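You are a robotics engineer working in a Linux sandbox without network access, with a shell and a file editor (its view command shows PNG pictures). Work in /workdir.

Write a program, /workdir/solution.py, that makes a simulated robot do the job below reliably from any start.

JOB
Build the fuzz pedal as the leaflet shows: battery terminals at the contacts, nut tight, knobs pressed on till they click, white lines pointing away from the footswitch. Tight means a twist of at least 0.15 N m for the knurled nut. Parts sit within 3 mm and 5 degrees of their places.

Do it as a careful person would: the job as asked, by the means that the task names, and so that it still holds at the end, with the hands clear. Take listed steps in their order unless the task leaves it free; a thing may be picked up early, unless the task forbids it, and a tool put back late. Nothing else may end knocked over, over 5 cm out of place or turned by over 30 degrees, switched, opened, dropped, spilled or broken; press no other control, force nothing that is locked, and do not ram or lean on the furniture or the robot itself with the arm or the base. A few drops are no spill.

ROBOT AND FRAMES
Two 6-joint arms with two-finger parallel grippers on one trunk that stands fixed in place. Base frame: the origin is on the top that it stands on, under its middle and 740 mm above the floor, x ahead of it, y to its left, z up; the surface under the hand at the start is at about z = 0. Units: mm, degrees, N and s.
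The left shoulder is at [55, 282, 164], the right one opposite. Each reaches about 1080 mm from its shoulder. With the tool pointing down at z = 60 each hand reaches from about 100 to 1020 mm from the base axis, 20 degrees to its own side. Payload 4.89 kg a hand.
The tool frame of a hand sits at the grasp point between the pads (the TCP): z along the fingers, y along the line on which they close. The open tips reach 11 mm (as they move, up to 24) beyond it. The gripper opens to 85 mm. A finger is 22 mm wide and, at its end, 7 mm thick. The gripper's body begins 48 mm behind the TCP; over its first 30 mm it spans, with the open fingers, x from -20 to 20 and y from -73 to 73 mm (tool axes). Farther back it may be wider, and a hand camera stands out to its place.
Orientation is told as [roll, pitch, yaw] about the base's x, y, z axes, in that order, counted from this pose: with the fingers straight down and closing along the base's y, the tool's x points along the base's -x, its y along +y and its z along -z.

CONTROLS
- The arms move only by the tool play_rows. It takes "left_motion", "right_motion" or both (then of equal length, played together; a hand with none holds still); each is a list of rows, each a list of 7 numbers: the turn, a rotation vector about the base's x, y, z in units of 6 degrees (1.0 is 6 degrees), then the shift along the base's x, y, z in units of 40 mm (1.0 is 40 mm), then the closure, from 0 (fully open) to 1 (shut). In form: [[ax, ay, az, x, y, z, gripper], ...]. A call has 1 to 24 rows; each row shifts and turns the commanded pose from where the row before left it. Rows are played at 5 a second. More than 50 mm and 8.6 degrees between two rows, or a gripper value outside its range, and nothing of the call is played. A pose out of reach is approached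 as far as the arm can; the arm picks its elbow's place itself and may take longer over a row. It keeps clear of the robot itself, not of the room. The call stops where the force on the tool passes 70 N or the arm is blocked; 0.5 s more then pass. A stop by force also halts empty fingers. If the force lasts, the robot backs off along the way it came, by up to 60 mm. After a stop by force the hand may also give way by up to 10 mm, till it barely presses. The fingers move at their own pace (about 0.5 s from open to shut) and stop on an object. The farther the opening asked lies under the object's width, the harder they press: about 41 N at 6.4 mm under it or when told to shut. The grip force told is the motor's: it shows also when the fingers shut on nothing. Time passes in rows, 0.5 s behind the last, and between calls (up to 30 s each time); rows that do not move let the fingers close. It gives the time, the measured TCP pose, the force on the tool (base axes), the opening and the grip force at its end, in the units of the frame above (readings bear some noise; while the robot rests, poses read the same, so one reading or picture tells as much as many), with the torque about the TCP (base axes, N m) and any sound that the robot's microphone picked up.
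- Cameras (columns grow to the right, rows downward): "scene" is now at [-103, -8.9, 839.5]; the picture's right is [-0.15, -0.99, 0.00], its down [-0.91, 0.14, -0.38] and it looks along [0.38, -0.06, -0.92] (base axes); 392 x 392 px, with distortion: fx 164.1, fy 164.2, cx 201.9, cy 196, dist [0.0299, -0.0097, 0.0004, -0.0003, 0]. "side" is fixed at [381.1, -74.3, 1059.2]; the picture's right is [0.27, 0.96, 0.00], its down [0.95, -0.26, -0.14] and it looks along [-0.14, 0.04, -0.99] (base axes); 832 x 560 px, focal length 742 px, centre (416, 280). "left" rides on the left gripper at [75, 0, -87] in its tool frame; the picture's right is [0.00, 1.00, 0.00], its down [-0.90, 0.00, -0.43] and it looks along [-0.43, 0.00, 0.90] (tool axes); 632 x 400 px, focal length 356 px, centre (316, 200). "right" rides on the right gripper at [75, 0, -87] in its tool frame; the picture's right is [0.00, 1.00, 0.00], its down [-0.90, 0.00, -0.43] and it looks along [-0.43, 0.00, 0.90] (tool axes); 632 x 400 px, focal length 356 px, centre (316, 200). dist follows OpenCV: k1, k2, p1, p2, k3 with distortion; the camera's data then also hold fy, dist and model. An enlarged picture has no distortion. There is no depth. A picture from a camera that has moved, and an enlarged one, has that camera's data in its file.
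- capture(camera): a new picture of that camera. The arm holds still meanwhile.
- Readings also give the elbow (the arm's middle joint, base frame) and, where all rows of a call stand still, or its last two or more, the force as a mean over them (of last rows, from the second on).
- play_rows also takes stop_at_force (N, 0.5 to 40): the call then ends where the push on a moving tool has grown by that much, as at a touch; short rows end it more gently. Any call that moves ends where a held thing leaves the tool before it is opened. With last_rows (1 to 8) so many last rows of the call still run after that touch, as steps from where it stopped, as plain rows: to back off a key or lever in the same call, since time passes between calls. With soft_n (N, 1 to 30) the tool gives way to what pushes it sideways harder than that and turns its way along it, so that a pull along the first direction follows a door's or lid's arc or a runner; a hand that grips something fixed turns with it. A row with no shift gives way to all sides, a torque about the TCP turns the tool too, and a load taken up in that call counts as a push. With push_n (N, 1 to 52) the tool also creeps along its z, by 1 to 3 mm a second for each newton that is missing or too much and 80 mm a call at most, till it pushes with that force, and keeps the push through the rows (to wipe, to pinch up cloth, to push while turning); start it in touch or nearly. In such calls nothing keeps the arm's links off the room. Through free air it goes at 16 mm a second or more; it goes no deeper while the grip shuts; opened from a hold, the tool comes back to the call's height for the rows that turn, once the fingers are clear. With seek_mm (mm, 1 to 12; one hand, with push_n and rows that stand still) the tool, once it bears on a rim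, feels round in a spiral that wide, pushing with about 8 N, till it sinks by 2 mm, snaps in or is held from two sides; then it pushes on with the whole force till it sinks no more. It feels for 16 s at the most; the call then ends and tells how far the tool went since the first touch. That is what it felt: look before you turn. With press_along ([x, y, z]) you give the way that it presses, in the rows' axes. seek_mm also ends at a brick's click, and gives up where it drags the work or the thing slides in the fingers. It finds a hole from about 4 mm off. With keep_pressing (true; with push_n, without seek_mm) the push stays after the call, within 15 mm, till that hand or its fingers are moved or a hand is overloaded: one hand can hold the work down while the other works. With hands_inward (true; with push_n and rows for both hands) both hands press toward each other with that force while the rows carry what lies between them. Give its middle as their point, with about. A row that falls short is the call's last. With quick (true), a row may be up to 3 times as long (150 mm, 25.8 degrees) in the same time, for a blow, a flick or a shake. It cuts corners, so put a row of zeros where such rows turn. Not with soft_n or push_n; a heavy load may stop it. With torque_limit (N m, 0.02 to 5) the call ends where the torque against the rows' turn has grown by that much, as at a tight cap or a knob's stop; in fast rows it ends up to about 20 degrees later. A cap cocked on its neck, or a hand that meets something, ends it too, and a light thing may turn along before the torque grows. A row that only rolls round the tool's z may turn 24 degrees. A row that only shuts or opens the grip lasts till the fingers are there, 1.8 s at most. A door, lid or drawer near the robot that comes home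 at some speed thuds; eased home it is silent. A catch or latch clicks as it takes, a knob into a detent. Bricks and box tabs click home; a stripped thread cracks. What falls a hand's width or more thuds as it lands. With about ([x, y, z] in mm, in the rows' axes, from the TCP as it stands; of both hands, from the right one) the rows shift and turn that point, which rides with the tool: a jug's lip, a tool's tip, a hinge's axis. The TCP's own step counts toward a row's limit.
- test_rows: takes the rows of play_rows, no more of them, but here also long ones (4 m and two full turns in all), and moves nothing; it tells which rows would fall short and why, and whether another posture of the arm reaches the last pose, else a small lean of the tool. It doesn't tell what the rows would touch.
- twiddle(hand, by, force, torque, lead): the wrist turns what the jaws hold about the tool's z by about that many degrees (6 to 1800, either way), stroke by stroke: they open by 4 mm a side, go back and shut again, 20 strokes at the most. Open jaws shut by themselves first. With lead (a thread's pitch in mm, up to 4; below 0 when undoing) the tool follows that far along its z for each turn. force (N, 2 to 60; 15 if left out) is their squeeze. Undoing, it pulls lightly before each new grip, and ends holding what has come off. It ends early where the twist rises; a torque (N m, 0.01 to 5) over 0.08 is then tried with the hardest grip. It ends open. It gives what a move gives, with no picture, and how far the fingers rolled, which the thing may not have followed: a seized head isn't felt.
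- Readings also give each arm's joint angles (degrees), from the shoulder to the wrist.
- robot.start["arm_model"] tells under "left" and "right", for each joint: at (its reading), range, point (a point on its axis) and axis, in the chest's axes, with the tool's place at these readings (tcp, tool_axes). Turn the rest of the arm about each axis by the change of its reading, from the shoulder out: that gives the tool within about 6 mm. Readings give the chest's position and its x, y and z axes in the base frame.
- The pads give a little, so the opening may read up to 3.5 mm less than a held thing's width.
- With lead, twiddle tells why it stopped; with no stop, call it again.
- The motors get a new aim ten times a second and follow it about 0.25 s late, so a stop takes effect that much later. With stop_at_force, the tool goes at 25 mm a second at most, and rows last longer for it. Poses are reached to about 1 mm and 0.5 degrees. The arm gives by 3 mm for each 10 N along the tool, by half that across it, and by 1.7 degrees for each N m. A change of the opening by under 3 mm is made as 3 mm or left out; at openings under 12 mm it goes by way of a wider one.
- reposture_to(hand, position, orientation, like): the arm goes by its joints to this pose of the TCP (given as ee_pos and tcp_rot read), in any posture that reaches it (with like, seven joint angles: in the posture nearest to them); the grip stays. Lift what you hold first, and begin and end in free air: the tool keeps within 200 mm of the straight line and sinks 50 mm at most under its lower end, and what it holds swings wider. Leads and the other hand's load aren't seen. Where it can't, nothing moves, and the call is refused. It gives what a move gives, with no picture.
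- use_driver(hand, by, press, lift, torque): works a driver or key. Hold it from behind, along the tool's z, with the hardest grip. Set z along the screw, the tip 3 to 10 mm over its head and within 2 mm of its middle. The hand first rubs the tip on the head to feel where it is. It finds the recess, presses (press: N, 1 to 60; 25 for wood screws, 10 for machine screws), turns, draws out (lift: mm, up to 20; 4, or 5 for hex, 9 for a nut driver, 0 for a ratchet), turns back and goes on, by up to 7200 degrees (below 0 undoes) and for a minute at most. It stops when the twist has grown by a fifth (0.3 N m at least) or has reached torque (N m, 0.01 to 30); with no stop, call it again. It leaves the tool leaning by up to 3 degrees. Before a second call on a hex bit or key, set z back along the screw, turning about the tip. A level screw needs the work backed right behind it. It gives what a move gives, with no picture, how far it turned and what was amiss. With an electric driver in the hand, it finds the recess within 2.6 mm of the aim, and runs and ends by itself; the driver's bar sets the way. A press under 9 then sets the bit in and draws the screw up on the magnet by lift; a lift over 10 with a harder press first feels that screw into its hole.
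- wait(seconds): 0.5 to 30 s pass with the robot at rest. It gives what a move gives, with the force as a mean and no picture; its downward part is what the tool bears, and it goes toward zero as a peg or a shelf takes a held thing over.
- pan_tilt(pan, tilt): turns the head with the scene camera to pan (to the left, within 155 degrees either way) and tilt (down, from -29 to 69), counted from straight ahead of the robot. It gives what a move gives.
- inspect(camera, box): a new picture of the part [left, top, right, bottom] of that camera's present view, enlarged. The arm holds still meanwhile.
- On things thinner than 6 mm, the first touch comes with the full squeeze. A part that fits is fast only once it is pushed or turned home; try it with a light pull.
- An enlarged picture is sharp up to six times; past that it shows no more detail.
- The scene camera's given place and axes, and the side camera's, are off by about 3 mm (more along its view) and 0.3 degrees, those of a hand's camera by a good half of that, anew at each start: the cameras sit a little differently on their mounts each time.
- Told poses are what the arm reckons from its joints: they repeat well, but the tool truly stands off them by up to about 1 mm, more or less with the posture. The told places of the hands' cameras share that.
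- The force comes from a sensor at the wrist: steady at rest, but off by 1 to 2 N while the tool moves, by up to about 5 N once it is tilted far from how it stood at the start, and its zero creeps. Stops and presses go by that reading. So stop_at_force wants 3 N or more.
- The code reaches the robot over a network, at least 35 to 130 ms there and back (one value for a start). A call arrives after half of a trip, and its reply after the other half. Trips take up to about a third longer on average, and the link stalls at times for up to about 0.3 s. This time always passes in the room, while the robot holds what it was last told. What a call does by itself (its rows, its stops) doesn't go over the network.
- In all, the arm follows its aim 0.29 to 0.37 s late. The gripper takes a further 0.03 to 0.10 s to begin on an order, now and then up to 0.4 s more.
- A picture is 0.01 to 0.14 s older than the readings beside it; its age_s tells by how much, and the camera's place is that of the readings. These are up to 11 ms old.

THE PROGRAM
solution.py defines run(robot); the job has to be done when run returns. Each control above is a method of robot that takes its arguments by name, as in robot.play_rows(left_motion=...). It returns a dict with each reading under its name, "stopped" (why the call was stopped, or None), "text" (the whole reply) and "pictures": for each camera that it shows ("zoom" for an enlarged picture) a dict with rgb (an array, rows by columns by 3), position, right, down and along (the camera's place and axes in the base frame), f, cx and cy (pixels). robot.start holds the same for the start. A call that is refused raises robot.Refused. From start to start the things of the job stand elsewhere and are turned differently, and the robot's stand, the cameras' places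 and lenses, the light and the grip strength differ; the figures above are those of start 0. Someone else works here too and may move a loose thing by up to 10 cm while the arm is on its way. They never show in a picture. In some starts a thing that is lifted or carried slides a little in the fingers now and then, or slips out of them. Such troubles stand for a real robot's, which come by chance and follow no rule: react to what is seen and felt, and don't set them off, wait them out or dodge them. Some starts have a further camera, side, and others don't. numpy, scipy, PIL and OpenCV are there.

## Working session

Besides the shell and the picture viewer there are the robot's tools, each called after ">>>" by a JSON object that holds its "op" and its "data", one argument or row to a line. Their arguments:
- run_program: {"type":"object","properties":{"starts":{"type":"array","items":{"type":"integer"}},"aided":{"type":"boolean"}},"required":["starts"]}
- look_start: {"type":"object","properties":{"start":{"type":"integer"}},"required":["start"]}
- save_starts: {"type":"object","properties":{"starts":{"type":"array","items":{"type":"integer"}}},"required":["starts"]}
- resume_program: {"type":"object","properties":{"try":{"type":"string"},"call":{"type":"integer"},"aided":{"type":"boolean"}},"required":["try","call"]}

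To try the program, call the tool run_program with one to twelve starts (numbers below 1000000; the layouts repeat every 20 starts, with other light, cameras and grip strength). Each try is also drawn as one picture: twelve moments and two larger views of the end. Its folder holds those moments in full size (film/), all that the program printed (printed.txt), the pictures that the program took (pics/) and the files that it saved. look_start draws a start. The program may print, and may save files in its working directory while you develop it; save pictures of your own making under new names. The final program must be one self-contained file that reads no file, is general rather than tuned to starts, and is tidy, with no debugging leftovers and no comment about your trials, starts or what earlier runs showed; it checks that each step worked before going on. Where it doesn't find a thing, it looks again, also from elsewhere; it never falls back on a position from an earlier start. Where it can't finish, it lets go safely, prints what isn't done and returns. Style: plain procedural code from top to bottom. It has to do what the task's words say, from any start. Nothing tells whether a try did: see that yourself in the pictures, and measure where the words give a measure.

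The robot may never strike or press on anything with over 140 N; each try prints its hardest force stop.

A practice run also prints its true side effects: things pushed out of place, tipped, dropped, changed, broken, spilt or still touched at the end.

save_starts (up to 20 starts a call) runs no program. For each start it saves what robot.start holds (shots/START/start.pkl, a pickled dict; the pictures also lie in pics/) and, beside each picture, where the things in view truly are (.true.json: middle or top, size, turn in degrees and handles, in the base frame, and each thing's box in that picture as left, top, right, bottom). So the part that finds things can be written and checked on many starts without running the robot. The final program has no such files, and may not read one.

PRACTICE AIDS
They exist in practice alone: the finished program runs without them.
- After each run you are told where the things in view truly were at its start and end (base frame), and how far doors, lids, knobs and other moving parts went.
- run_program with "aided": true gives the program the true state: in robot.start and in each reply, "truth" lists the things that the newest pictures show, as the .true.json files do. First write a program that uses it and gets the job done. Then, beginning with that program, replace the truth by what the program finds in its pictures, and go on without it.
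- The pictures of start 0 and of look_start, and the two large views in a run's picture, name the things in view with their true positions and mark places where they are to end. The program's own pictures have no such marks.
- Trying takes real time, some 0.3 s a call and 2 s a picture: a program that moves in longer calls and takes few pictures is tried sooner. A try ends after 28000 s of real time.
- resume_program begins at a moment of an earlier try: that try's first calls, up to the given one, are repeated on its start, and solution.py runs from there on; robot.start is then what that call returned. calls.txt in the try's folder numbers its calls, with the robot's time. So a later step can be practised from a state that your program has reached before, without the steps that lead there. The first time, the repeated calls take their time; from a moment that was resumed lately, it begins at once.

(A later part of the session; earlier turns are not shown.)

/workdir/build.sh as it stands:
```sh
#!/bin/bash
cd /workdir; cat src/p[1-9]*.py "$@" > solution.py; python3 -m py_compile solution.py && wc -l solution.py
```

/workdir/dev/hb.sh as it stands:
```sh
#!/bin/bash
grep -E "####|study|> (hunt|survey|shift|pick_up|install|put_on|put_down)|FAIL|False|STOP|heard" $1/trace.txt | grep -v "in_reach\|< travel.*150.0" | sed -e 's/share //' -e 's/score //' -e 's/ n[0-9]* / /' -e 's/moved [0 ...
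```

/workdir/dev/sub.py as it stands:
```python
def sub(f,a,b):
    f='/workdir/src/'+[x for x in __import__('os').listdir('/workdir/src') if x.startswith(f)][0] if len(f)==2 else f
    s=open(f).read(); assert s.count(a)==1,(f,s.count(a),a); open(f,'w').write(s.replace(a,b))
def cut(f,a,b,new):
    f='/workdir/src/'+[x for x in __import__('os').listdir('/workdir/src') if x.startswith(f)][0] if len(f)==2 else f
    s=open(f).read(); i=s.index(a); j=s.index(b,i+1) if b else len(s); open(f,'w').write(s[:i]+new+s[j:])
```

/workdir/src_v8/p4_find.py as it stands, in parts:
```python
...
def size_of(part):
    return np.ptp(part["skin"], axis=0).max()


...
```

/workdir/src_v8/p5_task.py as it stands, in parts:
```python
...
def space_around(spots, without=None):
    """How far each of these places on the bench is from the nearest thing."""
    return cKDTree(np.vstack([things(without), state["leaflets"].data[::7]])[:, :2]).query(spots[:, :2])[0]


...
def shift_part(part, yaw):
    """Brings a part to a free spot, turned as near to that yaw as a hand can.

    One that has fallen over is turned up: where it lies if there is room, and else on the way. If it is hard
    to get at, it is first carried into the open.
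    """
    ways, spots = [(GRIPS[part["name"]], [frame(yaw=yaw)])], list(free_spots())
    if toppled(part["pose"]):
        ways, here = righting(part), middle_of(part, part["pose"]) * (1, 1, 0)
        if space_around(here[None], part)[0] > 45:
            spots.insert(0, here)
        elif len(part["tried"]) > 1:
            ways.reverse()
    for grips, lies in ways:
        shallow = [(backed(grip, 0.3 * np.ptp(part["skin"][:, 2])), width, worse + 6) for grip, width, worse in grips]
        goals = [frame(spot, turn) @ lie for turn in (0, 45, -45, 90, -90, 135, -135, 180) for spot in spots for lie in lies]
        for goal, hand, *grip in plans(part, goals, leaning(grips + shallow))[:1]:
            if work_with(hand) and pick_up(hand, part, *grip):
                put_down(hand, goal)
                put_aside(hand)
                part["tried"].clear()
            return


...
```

>>> {"op": "run_program", "data": {
  "starts": [141,144,145,146,147,148,155,156,157,159,160,169],
  "aided": true
}}

```text
start 141: the program ran to its end; ended at 493 s after 391 calls; force stops 0; side effects: none; picture: runs/049_start141/film.png
truly, at the start (base frame, mm): pedal chassis middle [217.0, -62.0, 29.0], turned -146.0 degrees; block battery middle [161.0, 146.0, 9.0], turned -68.0 degrees; circuit board middle [327.0, 163.0, 15.0], turned -133.0 degrees; pedal shell middle [415.0, -75.0, 16.0], turned -29.0 degrees; knurled nut middle [417.0, 37.0, 5.0], turned -118.0 degrees; pointer knob middle [196.0, -315.0, 8.0], turned -154.0 degrees; pointer knob middle [417.0, -223.0, 8.0], turned 58.0 degrees; pointer knob middle [234.0, -169.0, 8.0], turned 164.0 degrees; pedal leaflet middle [624.0, -131.0, 133.0], turned -89.0 degrees; board rest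 middle [303.0, 45.0, 8.0], turned -90.0 degrees; pickup cover middle [378.0, 370.0, 10.0], turned -87.0 degrees; steel pole middle [293.0, 310.0, 17.0], turned -90.0 degrees; steel pole middle [293.0, 340.0, 17.0], turned -90.0 degrees; steel pole middle [253.0, 310.0, 17.0], turned -90.0 degrees; steel pole middle [293.0, 370.0, 17.0], turned -90.0 degrees; steel pole middle [253.0, 340.0, 17.0], turned -90.0 degrees
truly, at the end (base frame, mm): pedal chassis middle [219.0, -64.0, 29.0], turned -147.0 degrees; block battery middle [230.0, -81.0, 15.0], turned -147.0 degrees; circuit board middle [230.0, -82.0, 40.0], turned -147.0 degrees; pedal shell middle [219.0, -64.0, 22.0], turned -147.0 degrees; knurled nut middle [199.0, -32.0, 43.0], turned 74.0 degrees; pointer knob middle [227.0, -104.0, 50.0], turned -148.0 degrees; pointer knob middle [252.0, -88.0, 50.0], turned -147.0 degrees; pointer knob middle [223.0, -71.0, 50.0], turned -148.0 degrees; board rest middle [303.0, 45.0, 8.0], turned -90.0 degrees; pedal leaflet middle [624.0, -131.0, 133.0], turned -89.0 degrees
The pedal is built.
nut past placed 21
calls 391 clock 492 cpu 38 real 457

start 144: the program ran to its end; ended at 598 s after 442 calls; force stops 0; side effects: none; picture: runs/049_start144/film.png
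truly, at the start (base frame, mm): pedal chassis middle [187.0, -138.0, 29.0], turned 135.0 degrees; block battery middle [289.0, 192.0, 9.0], turned 141.0 degrees; circuit board middle [376.0, -139.0, 15.0], turned 3.0 degrees; pedal shell middle [375.0, -9.0, 16.0], turned 151.0 degrees; knurled nut middle [366.0, 251.0, 5.0], turned -110.0 degrees; pointer knob middle [290.0, -207.0, 8.0], turned -133.0 degrees; pointer knob middle [403.0, -332.0, 8.0], turned -94.0 degrees; pointer knob middle [334.0, -218.0, 8.0], turned -35.0 degrees; pedal leaflet middle [635.0, -14.0, 133.0], turned -90.0 degrees; board rest middle [303.0, 95.0, 8.0], turned -90.0 degrees
truly, at the end (base frame, mm): pedal chassis middle [187.0, -138.0, 29.0], turned 132.0 degrees; block battery middle [173.0, -152.0, 15.0], turned 132.0 degrees; circuit board middle [172.0, -153.0, 40.0], turned 132.0 degrees; pedal shell middle [187.0, -138.0, 22.0], turned 132.0 degrees; knurled nut middle [215.0, -113.0, 43.0], turned 0.0 degrees; pointer knob middle [181.0, -144.0, 50.0], turned 132.0 degrees; pointer knob middle [149.0, -153.0, 50.0], turned 132.0 degrees; pointer knob middle [169.0, -175.0, 50.0], turned 132.0 degrees; board rest middle [303.0, 95.0, 8.0], turned -90.0 degrees; pedal leaflet middle [635.0, -14.0, 133.0], turned -90.0 degrees
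The pedal is built.
nut past placed 19
calls 442 clock 597 cpu 45 real 569

start 145: the program ran to its end; ended at 519 s after 404 calls; force stops 0; side effects: none; picture: runs/049_start145/film.png
truly, at the start (base frame, mm): pedal chassis middle [181.0, 0.0, 29.0], turned 84.0 degrees; block battery middle [159.0, 210.0, 9.0], turned -139.0 degrees; circuit board middle [217.0, 97.0, 26.0], turned -27.0 degrees; pedal shell middle [329.0, -107.0, 16.0], turned -125.0 degrees; knurled nut middle [328.0, 152.0, 5.0], turned 150.0 degrees; pointer knob middle [153.0, -112.0, 8.0], turned 52.0 degrees; pointer knob middle [206.0, -311.0, 8.0], turned 178.0 degrees; pointer knob middle [309.0, -324.0, 8.0], turned 180.0 degrees; pedal leaflet middle [608.0, -36.0, 133.0], turned -88.0 degrees; board rest middle [231.0, 132.0, 8.0], turned -79.0 degrees; steel pole middle [293.0, 410.0, 17.0], turned -90.0 degrees; pickup cover middle [378.0, 470.0, 10.0], turned -87.0 degrees
truly, at the end (base frame, mm): pedal chassis middle [184.0, 2.0, 29.0], turned 85.0 degrees; block battery middle [164.0, 4.0, 15.0], turned 85.0 degrees; circuit board middle [163.0, 4.0, 40.0], turned 85.0 degrees; pedal shell middle [184.0, 3.0, 22.0], turned 84.0 degrees; knurled nut middle [222.0, -1.0, 43.0], turned -147.0 degrees; pointer knob middle [176.0, 3.0, 50.0], turned 85.0 degrees; pointer knob middle [145.0, -9.0, 50.0], turned 84.0 degrees; pointer knob middle [148.0, 20.0, 50.0], turned 84.0 degrees; pedal leaflet middle [608.0, -36.0, 133.0], turned -88.0 degrees; board rest middle [230.0, 132.0, 8.0], turned -79.0 degrees
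The pedal is built.
nut past placed 21
calls 404 clock 519 cpu 40 real 492

start 146: the program ran to its end; ended at 527 s after 389 calls; force stops 0; side effects: none; picture: runs/049_start146/film.png
truly, at the start (base frame, mm): pedal chassis middle [362.0, -55.0, 29.0], turned -116.0 degrees; block battery middle [167.0, 99.0, 9.0], turned -157.0 degrees; circuit board middle [358.0, 91.0, 26.0], turned 157.0 degrees; pedal shell middle [168.0, -145.0, 16.0], turned -53.0 degrees; knurled nut middle [381.0, 182.0, 5.0], turned 10.0 degrees; pointer knob middle [363.0, -313.0, 8.0], turned 92.0 degrees; pointer knob middle [360.0, -186.0, 8.0], turned 75.0 degrees; pointer knob middle [441.0, -209.0, 8.0], turned -166.0 degrees; pedal leaflet middle [554.0, 64.0, 133.0], turned -88.0 degrees; pickup cover middle [378.0, 420.0, 10.0], turned -87.0 degrees
truly, at the end (base frame, mm): pedal chassis middle [364.0, -57.0, 29.0], turned -116.0 degrees; block battery middle [382.0, -66.0, 15.0], turned -116.0 degrees; circuit board middle [383.0, -66.0, 40.0], turned -116.0 degrees; pedal shell middle [364.0, -58.0, 22.0], turned -116.0 degrees; knurled nut middle [330.0, -40.0, 43.0], turned -128.0 degrees; pointer knob middle [391.0, -87.0, 50.0], turned -116.0 degrees; pointer knob middle [371.0, -60.0, 50.0], turned -117.0 degrees; pointer knob middle [405.0, -60.0, 50.0], turned -117.0 degrees; board rest middle [372.0, 55.0, 8.0], turned -114.0 degrees; pedal leaflet middle [554.0, 64.0, 133.0], turned -88.0 degrees
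The pedal is built.
nut past placed 23
calls 389 clock 527 cpu 39 real 496

start 147: the program ran to its end; ended at 795 s after 627 calls; force stops 0; side effects: none; picture: runs/049_start147/film.png
truly, at the start (base frame, mm): pedal chassis middle [393.0, -126.0, 29.0], turned -78.0 degrees; block battery middle [201.0, 165.0, 9.0], turned -50.0 degrees; circuit board middle [421.0, 210.0, 15.0], turned 64.0 degrees; pedal shell middle [242.0, -63.0, 16.0], turned 100.0 degrees; knurled nut middle [340.0, -23.0, 5.0], turned 92.0 degrees; pointer knob middle [151.0, -294.0, 8.0], turned -23.0 degrees; pointer knob middle [266.0, -223.0, 8.0], turned -3.0 degrees; pointer knob middle [373.0, -254.0, 8.0], turned 132.0 degrees; pedal leaflet middle [596.0, -15.0, 133.0], turned -94.0 degrees; pickup cover middle [378.0, 370.0, 10.0], turned -87.0 degrees; board rest middle [303.0, 45.0, 8.0], turned -90.0 degrees; steel pole middle [293.0, 310.0, 17.0], turned -90.0 degrees; steel pole middle [293.0, 340.0, 17.0], turned -90.0 degrees; steel pole middle [253.0, 310.0, 17.0], turned -90.0 degrees; steel pole middle [293.0, 370.0, 17.0], turned -90.0 degrees
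truly, at the end (base frame, mm): pedal chassis middle [395.0, -128.0, 29.0], turned -79.0 degrees; block battery middle [415.0, -124.0, 15.0], turned -79.0 degrees; circuit board middle [415.0, -124.0, 40.0], turned -79.0 degrees; pedal shell middle [395.0, -128.0, 22.0], turned -79.0 degrees; knurled nut middle [357.0, -135.0, 43.0], turned 4.0 degrees; pointer knob middle [435.0, -135.0, 50.0], turned -79.0 degrees; pointer knob middle [403.0, -126.0, 50.0], turned -79.0 degrees; pointer knob middle [429.0, -106.0, 50.0], turned -78.0 degrees; board rest middle [303.0, 45.0, 8.0], turned -90.0 degrees; pedal leaflet middle [596.0, -15.0, 133.0], turned -94.0 degrees
The pedal is built.
nut past placed 21
calls 627 clock 795 cpu 106 real 824

start 148: the program ran to its end; ended at 553 s after 443 calls; force stops 0; side effects: none; picture: runs/049_start148/film.png
truly, at the start (base frame, mm): pedal chassis middle [257.0, -87.0, 29.0], turned 57.0 degrees; block battery middle [251.0, 149.0, 9.0], turned -17.0 degrees; circuit board middle [103.0, 93.0, 15.0], turned -163.0 degrees; pedal shell middle [6.0, -125.0, 16.0], turned -120.0 degrees; knurled nut middle [326.0, 1.0, 5.0], turned 97.0 degrees; pointer knob middle [195.0, -185.0, 8.0], turned 64.0 degrees; pointer knob middle [110.0, -108.0, 8.0], turned 174.0 degrees; pointer knob middle [252.0, -198.0, 8.0], turned 23.0 degrees; pedal leaflet middle [514.0, -32.0, 133.0], turned -94.0 degrees; board rest middle [203.0, 45.0, 8.0], turned -90.0 degrees; pickup cover middle [278.0, 370.0, 10.0], turned -87.0 degrees; steel pole middle [193.0, 310.0, 17.0], turned -90.0 degrees; steel pole middle [193.0, 340.0, 17.0], turned -90.0 degrees; steel pole middle [153.0, 310.0, 17.0], turned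 -90.0 degrees; steel pole middle [193.0, 370.0, 17.0], turned -90.0 degrees
truly, at the end (base frame, mm): pedal chassis middle [259.0, -89.0, 29.0], turned 55.0 degrees; block battery middle [242.0, -77.0, 15.0], turned 55.0 degrees; circuit board middle [241.0, -77.0, 40.0], turned 55.0 degrees; pedal shell middle [259.0, -89.0, 22.0], turned 55.0 degrees; knurled nut middle [290.0, -110.0, 43.0], turned 132.0 degrees; pointer knob middle [219.0, -80.0, 50.0], turned 56.0 degrees; pointer knob middle [236.0, -55.0, 50.0], turned 55.0 degrees; pointer knob middle [252.0, -85.0, 50.0], turned 55.0 degrees; pedal leaflet middle [514.0, -32.0, 133.0], turned -94.0 degrees; board rest middle [203.0, 45.0, 8.0], turned -90.0 degrees
The pedal is built.
nut past placed 21
calls 443 clock 553 cpu 49 real 544

start 155: the program ran to its end; ended at 523 s after 406 calls; force stops 0; side effects: none; picture: runs/049_start155/film.png
truly, at the start (base frame, mm): pedal chassis middle [157.0, -196.0, 29.0], turned 2.0 degrees; block battery middle [225.0, 276.0, 9.0], turned -169.0 degrees; circuit board middle [316.0, 171.0, 15.0], turned -13.0 degrees; pedal shell middle [343.0, -159.0, 16.0], turned 108.0 degrees; knurled nut middle [293.0, 22.0, 5.0], turned -170.0 degrees; pointer knob middle [233.0, -174.0, 8.0], turned 170.0 degrees; pointer knob middle [219.0, -218.0, 8.0], turned -109.0 degrees; pointer knob middle [272.0, -312.0, 8.0], turned 9.0 degrees; pedal leaflet middle [549.0, -23.0, 133.0], turned -97.0 degrees; board rest middle [253.0, 95.0, 8.0], turned -90.0 degrees
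truly, at the end (base frame, mm): pedal chassis middle [159.0, -198.0, 29.0], turned 2.0 degrees; block battery middle [159.0, -178.0, 15.0], turned 2.0 degrees; circuit board middle [159.0, -178.0, 40.0], turned 2.0 degrees; pedal shell middle [160.0, -199.0, 22.0], turned 2.0 degrees; knurled nut middle [160.0, -236.0, 43.0], turned 173.0 degrees; pointer knob middle [143.0, -161.0, 50.0], turned 2.0 degrees; pointer knob middle [159.0, -191.0, 50.0], turned 1.0 degrees; pointer knob middle [173.0, -160.0, 50.0], turned 3.0 degrees; pedal leaflet middle [549.0, -23.0, 133.0], turned -97.0 degrees; board rest middle [253.0, 95.0, 8.0], turned -90.0 degrees
The pedal is built.
nut past placed 21
calls 406 clock 523 cpu 42 real 498

start 156: the program ran to its end; ended at 776 s after 592 calls; force stops 0; side effects: none; picture: runs/049_start156/film.png
truly, at the start (base frame, mm): pedal chassis middle [132.0, -28.0, 29.0], turned -25.0 degrees; block battery middle [247.0, 275.0, 9.0], turned -62.0 degrees; circuit board middle [163.0, 157.0, 15.0], turned 117.0 degrees; pedal shell middle [337.0, -276.0, 16.0], turned -157.0 degrees; knurled nut middle [435.0, 88.0, 5.0], turned -9.0 degrees; pointer knob middle [322.0, -50.0, 8.0], turned 49.0 degrees; pointer knob middle [216.0, -154.0, 8.0], turned 52.0 degrees; pointer knob middle [472.0, -270.0, 8.0], turned -57.0 degrees; pedal leaflet middle [629.0, 4.0, 133.0], turned -89.0 degrees; pickup cover middle [378.0, 420.0, 10.0], turned -87.0 degrees; steel pole middle [293.0, 360.0, 17.0], turned -90.0 degrees; board rest middle [303.0, 95.0, 8.0], turned -90.0 degrees; steel pole middle [293.0, 390.0, 17.0], turned -90.0 degrees; steel pole middle [253.0, 360.0, 17.0], turned -90.0 degrees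; steel pole middle [293.0, 420.0, 17.0], turned -90.0 degrees
truly, at the end (base frame, mm): pedal chassis middle [132.0, -30.0, 29.0], turned -26.0 degrees; block battery middle [142.0, -12.0, 15.0], turned -26.0 degrees; circuit board middle [141.0, -12.0, 40.0], turned -26.0 degrees; pedal shell middle [132.0, -30.0, 22.0], turned -26.0 degrees; knurled nut middle [116.0, -65.0, 43.0], turned -54.0 degrees; pointer knob middle [135.0, 10.0, 50.0], turned -25.0 degrees; pointer knob middle [136.0, -24.0, 50.0], turned -24.0 degrees; pointer knob middle [162.0, -3.0, 50.0], turned -25.0 degrees; board rest middle [291.0, 131.0, 8.0], turned -89.0 degrees; pedal leaflet middle [629.0, 4.0, 133.0], turned -89.0 degrees
The pedal is built.
nut past placed 20
calls 592 clock 776 cpu 82 real 715

start 157: the program ran to its end; ended at 554 s after 398 calls; force stops 0; side effects: none; picture: runs/049_start157/film.png
truly, at the start (base frame, mm): pedal chassis middle [142.0, -110.0, 29.0], turned -4.0 degrees; block battery middle [105.0, 94.0, 9.0], turned -39.0 degrees; circuit board middle [428.0, 136.0, 15.0], turned -165.0 degrees; pedal shell middle [224.0, -363.0, 16.0], turned 12.0 degrees; knurled nut middle [425.0, 214.0, 5.0], turned 95.0 degrees; pointer knob middle [276.0, -18.0, 8.0], turned 51.0 degrees; pointer knob middle [312.0, -144.0, 8.0], turned -55.0 degrees; pointer knob middle [420.0, -113.0, 8.0], turned -75.0 degrees; pedal leaflet middle [586.0, -94.0, 133.0], turned -88.0 degrees; pickup cover middle [378.0, 370.0, 10.0], turned -87.0 degrees; steel pole middle [293.0, 310.0, 17.0], turned -90.0 degrees; steel pole middle [293.0, 340.0, 17.0], turned -90.0 degrees; steel pole middle [293.0, 370.0, 17.0], turned -90.0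 degrees; steel pole middle [293.0, 400.0, 17.0], turned -90.0 degrees; steel pole middle [253.0, 310.0, 17.0], turned -90.0 degrees; steel pole middle [253.0, 340.0, 17.0], turned -90.0 degrees
truly, at the end (base frame, mm): pedal chassis middle [144.0, -113.0, 29.0], turned -4.0 degrees; block battery middle [146.0, -93.0, 15.0], turned -4.0 degrees; circuit board middle [146.0, -92.0, 40.0], turned -4.0 degrees; pedal shell middle [145.0, -113.0, 22.0], turned -4.0 degrees; knurled nut middle [142.0, -150.0, 43.0], turned 70.0 degrees; pointer knob middle [145.0, -105.0, 50.0], turned -3.0 degrees; pointer knob middle [132.0, -74.0, 50.0], turned -4.0 degrees; pointer knob middle [162.0, -76.0, 50.0], turned -3.0 degrees; board rest middle [303.0, 45.0, 8.0], turned -90.0 degrees; pedal leaflet middle [586.0, -94.0, 133.0], turned -88.0 degrees
The pedal is built.
nut past placed 21
calls 398 clock 553 cpu 41 real 528

start 159: the program ran to its end; ended at 544 s after 417 calls; force stops 0; side effects: none; picture: runs/049_start159/film.png
truly, at the start (base frame, mm): pedal chassis middle [176.0, 137.0, 29.0], turned 72.0 degrees; block battery middle [216.0, -7.0, 9.0], turned 97.0 degrees; circuit board middle [264.0, -151.0, 15.0], turned -88.0 degrees; pedal shell middle [244.0, -403.0, 16.0], turned -160.0 degrees; knurled nut middle [339.0, 84.0, 5.0], turned 107.0 degrees; pointer knob middle [134.0, -172.0, 8.0], turned -24.0 degrees; pointer knob middle [329.0, -210.0, 8.0], turned -83.0 degrees; pointer knob middle [308.0, -58.0, 8.0], turned 94.0 degrees; pedal leaflet middle [508.0, -152.0, 133.0], turned -87.0 degrees; pickup leaflet middle [577.0, 560.0, 133.0], turned -90.0 degrees; pickup cover middle [328.0, 370.0, 10.0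], turned -87.0 degrees
truly, at the end (base frame, mm): pedal chassis middle [178.0, 136.0, 29.0], turned 70.0 degrees; block battery middle [159.0, 143.0, 15.0], turned 71.0 degrees; circuit board middle [158.0, 143.0, 40.0], turned 70.0 degrees; pedal shell middle [178.0, 136.0, 22.0], turned 71.0 degrees; knurled nut middle [214.0, 124.0, 43.0], turned 156.0 degrees; pointer knob middle [137.0, 135.0, 50.0], turned 70.0 degrees; pointer knob middle [147.0, 163.0, 50.0], turned 70.0 degrees; pointer knob middle [170.0, 139.0, 50.0], turned 72.0 degrees; pedal leaflet middle [508.0, -152.0, 133.0], turned -87.0 degrees; board rest middle [253.0, 45.0, 8.0], turned -90.0 degrees
The pedal is built.
nut past placed 21
calls 417 clock 544 cpu 43 real 540

start 160: the program ran to its end; ended at 507 s after 387 calls; force stops 0; side effects: none; picture: runs/049_start160/film.png
truly, at the start (base frame, mm): pedal chassis middle [277.0, -37.0, 29.0], turned -11.0 degrees; block battery middle [227.0, 186.0, 9.0], turned 108.0 degrees; circuit board middle [384.0, 74.0, 15.0], turned -56.0 degrees; pedal shell middle [137.0, 34.0, 16.0], turned -29.0 degrees; knurled nut middle [404.0, 171.0, 5.0], turned 60.0 degrees; pointer knob middle [108.0, -238.0, 8.0], turned 43.0 degrees; pointer knob middle [210.0, -210.0, 8.0], turned 67.0 degrees; pointer knob middle [317.0, -127.0, 8.0], turned -83.0 degrees; pedal leaflet middle [564.0, -8.0, 133.0], turned -89.0 degrees
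truly, at the end (base frame, mm): pedal chassis middle [278.0, -39.0, 29.0], turned -11.0 degrees; block battery middle [283.0, -20.0, 15.0], turned -11.0 degrees; circuit board middle [283.0, -19.0, 40.0], turned -11.0 degrees; pedal shell middle [279.0, -40.0, 22.0], turned -11.0 degrees; knurled nut middle [271.0, -76.0, 43.0], turned 28.0 degrees; pointer knob middle [301.0, -5.0, 50.0], turned -10.0 degrees; pointer knob middle [271.0, 1.0, 50.0], turned -11.0 degrees; pointer knob middle [280.0, -31.0, 50.0], turned -12.0 degrees; pedal leaflet middle [564.0, -8.0, 133.0], turned -89.0 degrees; board rest middle [253.0, 95.0, 8.0], turned -90.0 degrees
The pedal is built.
nut past placed 21
calls 387 clock 507 cpu 39 real 478

start 169: the program ran to its end; ended at 532 s after 418 calls; force stops 0; side effects: none; picture: runs/049_start169/film.png
truly, at the start (base frame, mm): pedal chassis middle [149.0, -253.0, 29.0], turned -88.0 degrees; block battery middle [275.0, 245.0, 9.0], turned 103.0 degrees; circuit board middle [160.0, -130.0, 15.0], turned 16.0 degrees; pedal shell middle [320.0, 27.0, 16.0], turned -170.0 degrees; knurled nut middle [513.0, 234.0, 5.0], turned -105.0 degrees; pointer knob middle [276.0, -85.0, 8.0], turned -110.0 degrees; pointer knob middle [312.0, -206.0, 8.0], turned 15.0 degrees; pointer knob middle [414.0, -95.0, 8.0], turned 84.0 degrees; pedal leaflet middle [578.0, -19.0, 133.0], turned -97.0 degrees; board rest middle [303.0, 145.0, 8.0], turned -90.0 degrees
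truly, at the end (base frame, mm): pedal chassis middle [151.0, -253.0, 29.0], turned -86.0 degrees; block battery middle [171.0, -252.0, 15.0], turned -86.0 degrees; circuit board middle [171.0, -252.0, 40.0], turned -86.0 degrees; pedal shell middle [151.0, -254.0, 22.0], turned -87.0 degrees; knurled nut middle [113.0, -256.0, 43.0], turned 149.0 degrees; pointer knob middle [187.0, -236.0, 50.0], turned -87.0 degrees; pointer knob middle [158.0, -253.0, 50.0], turned -87.0 degrees; pointer knob middle [189.0, -266.0, 50.0], turned -87.0 degrees; pedal leaflet middle [578.0, -19.0, 133.0], turned -97.0 degrees; board rest middle [303.0, 145.0, 8.0], turned -90.0 degrees
The pedal is built.
nut past placed 20
calls 418 clock 532 cpu 45 real 531
```

```bash
cd /workdir; cat dev/drop.py
```

```text
# ---- dev: lets parts fall in mid-carry, to practise the recovery
DROP=dict(rng=None,plan=None,armed=None)
_pick=pick_up
def pick_up(hand,part,*a):
    if DROP['rng'] is None:
        DROP['rng']=np.random.default_rng(int(np.asarray(state['robot'].start['pictures']['left']['rgb']).sum()))
        DROP['plan']=list(DROP_PLAN)
    r=_pick(hand,part,*a)
    if r and part['name'] in DROP['plan'] and tilt_of(measured(hand)@part['in_hand'])<45:
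        DROP['plan'].remove(part['name']); DROP['armed']=DROP['rng'].uniform(0.6,1.05)
    return r
_call2=call
def call(control,**a):
    key=[k for k in a if 'motion' in k]
    if control=='play_rows' and DROP['armed'] and len(a[key[0]])>2:
        rows=a[key[0]]; k=max(1,min(int(DROP['armed']*len(rows))-1,len(rows)-1)); DROP['armed']=None; hand=key[0].split('_')[0]
        w=(reading(hand,'width')+10)/OPEN
        a[key[0]]=[[*r[:6],r[6] if i<k else 1-w] for i,r in enumerate(rows[:k+2])]+[[0,0,0,0,0,0,1-w]]*(k<22)
        _call2(control,**a); log('#### dropped',state['held']['name'],'row',k,'of',len(rows))
        r=_call2(control,**{key[0]:[[0,0,0,0,0,0,1.0]]}); state['reading']=r; return dict(r,stopped='dropped')
    return _call2(control,**a)
DROP_PLAN=('battery','board','shell','nut','knob','battery','shell','nut','knob','knob')
```

```bash
cd /workdir; for r in 156 147 144; do echo == $r; dev/hb.sh runs/049_start$r | grep -v "stop=4 \|heard: snap\|> install\|> put_on" | cut -c1-125 | head -40; done
```

```text
== 156
12 > survey left t=12
51 > pick_up right battery (0.0 0.0 31.5|180.0 t0.0) 51 71 t=40
59 exam battery 0.18 0.06 (254.3 283.5 -0.0|-62.6 t0.0) FAIL v021 err [ 50.4 -30.9 -0.3] -1.6 tt0
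60 < pick_up = False
60 > survey right t=52
90 > pick_up right battery (0.0 0.0 31.5|180.0 t0.0) 51 71 t=70
121 > pick_up right board (-7.5 2.0 35.5|-153.4 t0.0) 39.5 59.5 t=104
152 > shift_part shell -24.590112540068414 t=144
152 > pick_up right shell (0.0 0.0 31.0|90.0 t0.0) 58 78 t=144
164 > put_down right (390.0 0.0 0.0|-24.6 t0.0) t=167
170 > pick_up right shell (0.0 23.8 33.9|90.0 t25.0) 58 78 t=181
183 . r 7 (296.7 -2.5 122.8|65.6 t25.0) F [-0.6, 1.3, 0.6] Tz 0.05 w 0.0 20.8 STOP row 6 (right hand): the held thing left th
183 < travel right (223.1 -20.6 135.0|65.3 t25.0) = False
183 < see_pedal right (141.9 -5.7 40.4|65.3 t25.0) = False
183 < put_on = False
185 > hunt shell [6] t=199
223 study shell [303. 60. 24.] 0.71 (298.4 50.9 39.3|-101.7 t173.1) v070 v074 cpu 10 err [ 0.4 1.6 -3.1] 99.3 tt172
223 > shift_part shell -24.590112540068414 t=240
223 > pick_up right shell (0.0 5.5 9.3|-90.0 t38.0) 58.00000000000006 78.00000000000006 t=240
234 > put_down right (297.4 52.6 64.8|-20.2 t80.0) t=265
240 > shift_part shell -24.590112540068414 t=278
244 > pick_up left shell (-0.0 46.7 22.0|90.0 t52.0) 58.00000000000006 78.00000000000006 t=288
248 < pick_up = False
248 > shift_part shell -24.590112540068414 t=293
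248 > pick_up left shell (0.0 46.8 20.3|90.0 t65.0) 58.000000000000085 78.00000000000009 t=293
259 > put_down left (298.7 57.9 20.5|160.0 t20.0) t=304
264 > hunt shell [6] t=315
298 study shell [291. 60. 12.] 0.90 (292.4 67.3 8.7|148.3 t7.6) v088 v092 cpu 9 err [-0.5 0.1 0.1] 0.3 tt8
298 > pick_up left shell (0.0 23.8 33.9|90.0 t25.0) 58 78 t=346
319 exam chassis 0.00 0.00 (131.7 -28.0 0.0|-24.5 t0.0) FAIL v099 err [-0.3 0. 0. ] 0.5 tt0
327 exam chassis 0.00 0.00 (131.2 -27.7 0.0|-24.6 t0.0) FAIL v103 err [-0.8 0.2 0. ] 0.4 tt0
339 > pick_up left nut (0.0 0.0 25.6|-40.0 t0.0) 23.5 43.5 t=411
405 . l 1 (115.7 -63.8 75.3|162.6 t0.4) F [0.8, -0.3, 0.1] Tz -0.01 w 17.5 0.1 STOP row 1 (left hand): the held thing left th
434 . l 24 push=23 pres=[0, 0, -1] torq=0.1 (115.7 -64.5 71.5|-128.7 t0.1) F [1.3, 0.4, 1.7] Tz 0.01 w 14.1 0.1 STOP row 21 (
454 . l 4 (115.5 -65.4 71.8|-114.9 t0.9) F [1.6, -0.5, 3.3] Tz 0.02 w 9.9 0.5 STOP row 4 (left hand): the held thing left the
462 . l 4 (114.9 -66.1 71.6|-112.7 t0.9) F [1.3, -0.7, 2.3] Tz 0.01 w 14.8 0.0 STOP row 4 (left hand): the held thing left th
470 > pick_up left knob (0.0 0.0 30.2|-150.0 t0.0) 17 37 t=641
510 > pick_up left knob (0.0 0.0 30.2|-135.0 t0.0) 17 37 t=683
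550 > pick_up left knob (0.0 0.0 30.2|0.0 t0.0) 17 37 t=728
== 147
12 > survey left t=12
44 > pick_up left battery (0.0 1.8 27.1|90.0 t0.0) 26.5 46.5 t=28
57 . l 11 (275.4 77.7 115.3|30.3 t0.1) F [0.1, 0.1, -0.3] Tz -0.01 w 0.0 18.9 STOP row 6 (left hand): the held thing left the
57 < travel left (409.7 -82.0 135.0|11.7 t0.2) = False
57 < see_pedal left (413.5 -122.0 32.7|11.7 t0.2) = False
57 < put_on = False
59 > hunt battery [6] t=46
93 study battery [240. 156. 18.] 0.81 (224.4 146.6 0.0|-55.9 t0.0) v030 v034 cpu 12 err [ 0.5 0.3 -0.2] 0.1 tt0
93 > pick_up left battery (0.0 1.8 27.1|90.0 t0.0) 26.5 46.5 t=73
123 > pick_up left board (7.5 2.0 35.5|-26.6 t0.0) 39.5 59.5 t=115
131 exam board 0.12 0.02 (429.3 206.7 0.5|59.3 t0.6) FAIL v045 err [96.4 -4.1 0.1] -9.7 tt0
132 < pick_up = False
132 > survey left t=126
160 > pick_up left board (7.5 2.0 35.5|153.4 t0.0) 39.5 59.5 t=143
191 > pick_up left shell (0.0 0.0 31.0|90.0 t0.0) 58 78 t=180
224 > pick_up left nut (0.0 0.0 25.6|-60.0 t0.0) 23.5 43.5 t=228
273 . l 1 (355.7 -133.9 76.3|-179.3 t0.1) F [0.2, 0.2, 0.0] Tz 0.0 w 18.1 0.1 STOP row 1 (left hand): the held thing left the
298 . l 1 (356.4 -135.1 73.9|-179.2 t0.0) F [0.2, -0.1, -0.4] Tz 0.01 w 18.1 0.1 STOP row 1 (left hand): the held thing left 
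322 . l 24 push=23 pres=[0, 0, -1] torq=0.1 (357.7 -137.5 71.8|-112.0 t0.4) F [-0.6, -1.0, 0.8] Tz 0.0 w 17.6 0.3 STOP row 21
342 . l 4 (357.2 -136.0 72.1|-84.9 t1.0) F [1.1, 1.2, 1.4] Tz 0.01 w 10.0 1.6 STOP row 4 (left hand): the held thing left the
351 . l 3 (357.7 -136.0 74.6|-87.1 t0.1) F [-0.1, 0.3, -0.8] Tz 0.01 w 14.0 0.0 STOP row 3 (left hand): the held thing left t
358 > pick_up left knob (0.0 0.0 30.2|75.0 t0.0) 17 37 t=467
371 . l 21 (379.5 -241.3 109.5|-130.3 t0.3) F [-0.4, 0.0, -0.4] Tz 0.0 w 0.0 21.3 STOP row 6 (left hand): the held thing left
371 < travel left (416.7 -169.7 135.0|-4.0 t0.2) = False
371 < see_pedal left (403.0 -126.5 70.9|-4.0 t0.2) = False
371 < put_on = False
373 > hunt knob [6] t=486
404 study knob [ 468. -180. 12.] 0.84 (462.8 -172.7 8.4|120.2 t90.0) v108 v111 cpu 15 err [-0.1 0.1 -0.6] 90.2 tt90
404 > shift_part knob -79.20082390928881 t=513
404 > pick_up left knob (19.7 3.2 8.3|103.0 t90.0) 16.700000000000045 28.700000000000045 t=513
415 > put_down left (210.0 -90.0 8.4|120.2 t90.0) t=544
421 > shift_part knob -79.20082390928881 t=556
421 > pick_up left knob (19.5 0.0 17.1|180.0 t52.0) 16.73703100248666 36.73703100248666 t=556
432 > put_down left (214.8 -97.0 2.9|120.4 t20.0) t=572
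438 > hunt knob [6] t=584
476 study knob [216. -96. 12.] 0.91 (214.1 -97.5 0.0|-47.1 t0.0) v124 v129 cpu 11 err [0.1 0.5 0.3] -1.1 tt0
476 > pick_up left knob (0.0 0.0 30.2|0.0 t0.0) 17 37 t=623
517 > pick_up left knob (0.0 0.0 30.2|0.0 t0.0) 17 37 t=680
557 > pick_up left knob (0.0 0.0 30.2|-60.0 t0.0) 17 37 t=721
585 < sits = False
== 144
12 > survey left t=13
39 > pick_up left battery (0.0 1.8 27.1|90.0 t0.0) 26.5 46.5 t=30
47 exam battery 0.30 0.08 (297.4 189.0 -0.0|-39.1 t0.0) FAIL v017 err [ 39.2 -80. -0.3] 163.9 tt0
48 < pick_up = False
48 > survey left t=44
77 > shift_part battery 134.99077852519443 t=63
77 > pick_up left battery (-0.0 7.5 29.5|-90.0 t25.0) 26.5 46.5 t=63
88 > put_down left (240.0 0.0 0.0|135.0 t0.0) t=79
94 > pick_up left battery (0.0 1.8 27.1|90.0 t0.0) 26.5 46.5 t=92
125 > pick_up left board (0.0 17.0 35.5|-90.0 t0.0) 36 56 t=128
155 > pick_up left shell (0.0 0.0 31.0|90.0 t0.0) 58 78 t=162
186 > pick_up left nut (0.0 0.0 25.6|-100.0 t0.0) 23.5 43.5 t=206
281 . l 24 push=23 pres=[0, 0, -1] torq=0.1 (214.4 -114.5 71.9|-123.2 t0.3) F [-0.2, -0.7, 2.0] Tz -0.02 w 17.8 0.1 STOP row 
302 . l 3 (214.5 -113.7 74.8|-97.1 t0.2) F [-0.5, -0.9, -0.4] Tz -0.03 w 13.7 0.0 STOP row 3 (left hand): the held thing left
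310 . l 3 (214.3 -112.3 74.6|-97.0 t0.1) F [0.0, -0.5, -0.2] Tz -0.01 w 14.8 0.0 STOP row 3 (left hand): the held thing left 
317 > pick_up left knob (0.0 0.0 30.2|75.0 t0.0) 17 37 t=444
357 > pick_up left knob (0.0 0.0 30.2|75.0 t0.0) 17 37 t=488
399 > pick_up left knob (0.0 0.0 30.2|150.0 t0.0) 17 37 t=542
```

View /workdir/runs/049_start156/film.png

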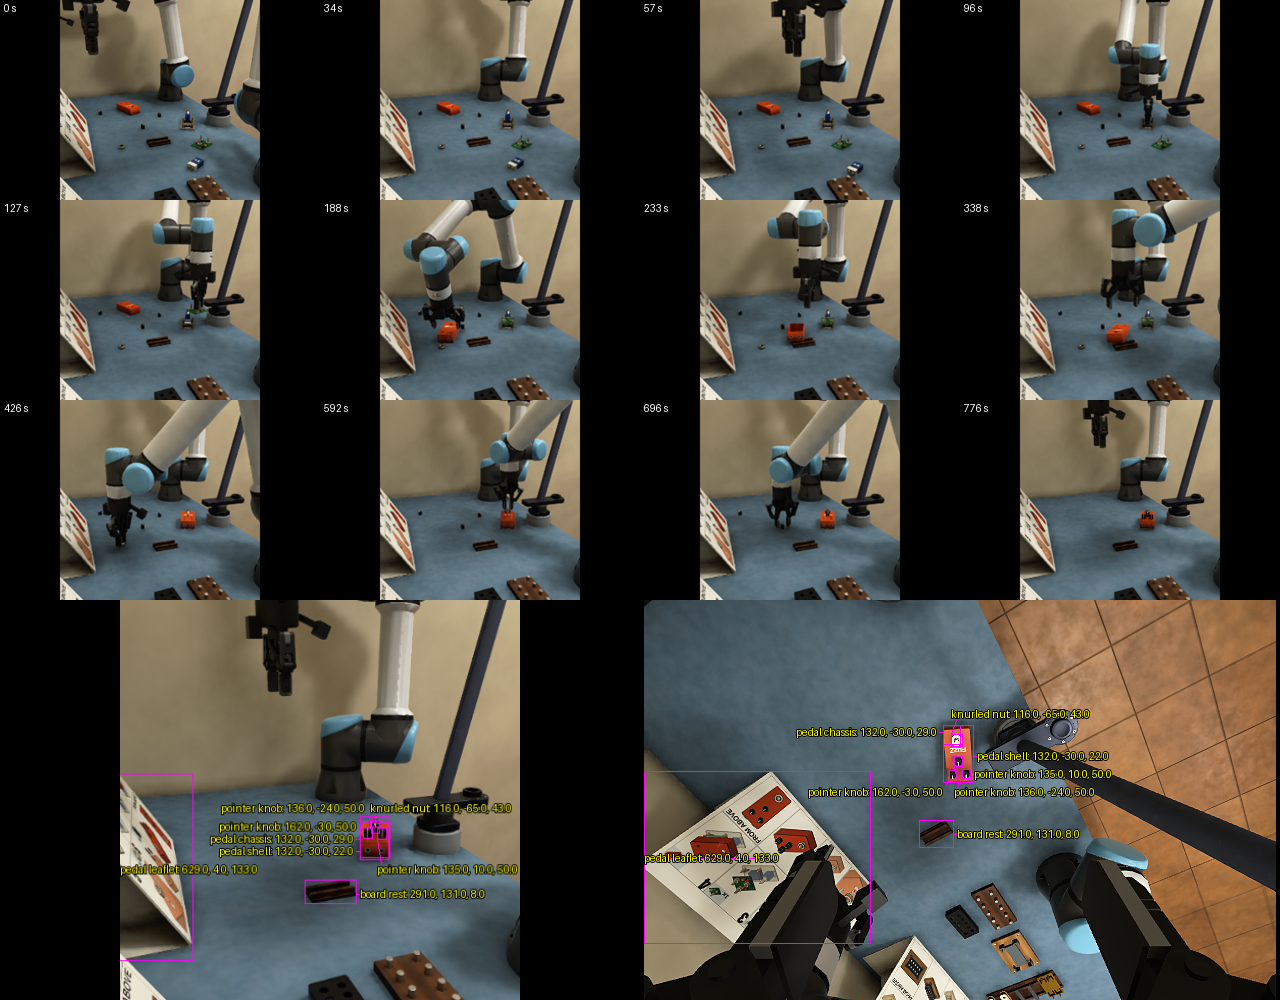

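```bash
cd /workdir; python3 - <<'E'
exec(open('dev/sub.py').read())
sub('p5',"if space_around(here[None], part)[0] > 45:","if space_around(here[None], part)[0] > 35 + 0.6 * size_of(part):")
E
awk '$1>=572' runs/049_start147/trace.txt | grep -v "in_reach\|< travel" | cut -c1-170 | head -70
```

```text
572   exam knob share 0.99 score 0.88 (376.1 -144.2 105.3|-79.3 t0.1) n69 held moved 0.1 0.0  v156 err [ 0.1 -0.2  0.6] -0.3 tt0
575   exam knob share 0.99 score 0.85 (434.9 -135.7 64.7|-78.6 t0.0) n69 held moved 0.1 0.7  v157 err [-0.1 -0.7 -0. ] 0.4 tt0
576   exam chassis share 0.95 score 0.80 (394.8 -128.2 0.1|-79.1 t0.1) n246  moved 0.2 0.1  v158 err [ 0.8 -0.2  0.1] -0.1 tt0
578   . l 15 stop=4 (435.2 -135.6 71.1|-139.5 t0.2) F [0.3, -0.5, 0.6] Tz 0.01 w 16.7 25.8 STOP row 15 (left hand): the force on the tool changed by as much as was asked;
581  > sits left knob (15.0 38.0 42.1|0.0 t0.0) 2.5 t=749
584   exam chassis share 0.82 score 0.82 (394.6 -128.0 0.1|-78.9 t0.1) n581  moved 0.3 0.3  v159 err [ 0.5 -0.   0.1] 0.1 tt0
585   exam knob share 0.98 score 0.76 (434.6 -135.4 41.8|-81.4 t0.1) n98  moved 0.4 2.5  v160 err [-0.4 -0.4 -0.9] 0.6 tt0
585  < sits = False
585  > pick_up left knob (0.0 0.0 30.2|30.0 t0.0) 17 37 t=750
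589   exam knob share 0.99 score 0.89 (435.0 -135.1 41.8|-81.2 t0.1) n98  moved 0.4 0.2  v161 err [-0.1 -0.1 -0.9] 0.8 tt0
591   . l 3 stop=6 (435.1 -135.6 101.9|-51.3 t0.2) F [0.2, 0.0, -0.2] Tz -0.01 w 37.3 0.0  
592   . l 10 stop=6 (435.3 -135.6 71.6|-50.8 t0.1) F [-0.1, 0.1, -0.4] Tz 0.0 w 37.3 0.0  
593   exam knob share 0.96 score 0.91 (435.2 -135.5 41.8|-81.4 t0.1) n95  moved 0.5 0.2  v162 err [ 0.2 -0.5 -0.9] 0.6 tt0
595   exam knob share 0.96 score 0.89 (435.3 -135.5 41.8|-81.5 t0.1) n67  moved 0.0 0.1  v163 err [ 0.2 -0.5 -0.9] 0.5 tt0
596  > put_on left (15.0 38.0 41.3|0.0 t0.0) t=766
599   exam chassis share 0.76 score 0.87 (395.0 -127.9 0.1|-78.8 t0.1) n592  moved 0.5 0.0  v164 err [1.  0.1 0.1] 0.2 tt0
600   exam knob share 1.00 score 0.78 (411.3 -146.6 105.2|-79.4 t0.5) n67 held moved 0.0 0.4  v165 err [ 0.4 -0.6 -0.6] -0.4 tt1
603   exam knob share 0.96 score 0.82 (435.3 -134.5 64.1|-79.4 t0.3) n67 held moved 0.1 0.3  v166 err [ 1.3 -0.5 -0.6] -0.4 tt0
604   exam chassis share 0.84 score 0.87 (395.1 -127.5 0.1|-79.0 t0.1) n511  moved 0.4 0.2  v167 err [1.1 0.5 0.1] -0.0 tt0
606   . l 14 stop=4 (435.5 -135.4 71.9|-48.4 t0.2) F [0.1, -0.2, 0.8] Tz 0.01 w 16.7 25.6 STOP row 14 (left hand): the force on the tool changed by as much as was asked; 
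609  > sits left knob (15.0 38.0 42.1|0.0 t0.0) 2.5 t=778
612   exam chassis share 0.82 score 0.92 (395.1 -127.8 0.1|-78.9 t0.1) n620  moved 0.3 0.1  v168 err [1.  0.2 0.1] 0.1 tt0
613   exam knob share 0.88 score 0.93 (435.3 -135.1 42.5|-79.2 t0.1) n95  moved 0.3 0.3  v169 err [ 0.3 -1.1 -0.2] -0.2 tt0
613  > press_on left knob (15.0 38.0 41.3|0.0 t0.0) t=780
617   . l 5 stop=4 (435.3 -135.0 85.9|-48.4 t0.3) F [0.0, -0.2, -0.1] Tz -0.01 w 0.0 18.7  
618   . l 10 push=24 pres=[0, 0, -1] (435.5 -135.9 81.8|-48.4 t0.3) F [-2.7, 4.1, 23.2] Tz -0.01 w 0.0 15.8  heard: snap
621  > sits left knob (15.0 38.0 41.3|0.0 t0.0) 5 t=791
624   exam chassis share 0.85 score 0.91 (395.2 -128.0 0.1|-79.1 t0.1) n620  moved 0.2 0.1  v170 err [0.1 0.  0.1] -0.1 tt0
625   exam knob share 0.98 score 0.93 (435.3 -135.4 41.6|-79.0 t0.1) n95  moved 0.2 0.1  v171 err [ 0.3 -0.4 -0.1] 0.0 tt0
625 > put_aside left t=792
627 END
```

```bash
cd /workdir; ./build.sh dev/trace.py dev/drop.py
```

```text
1722 solution.py
```

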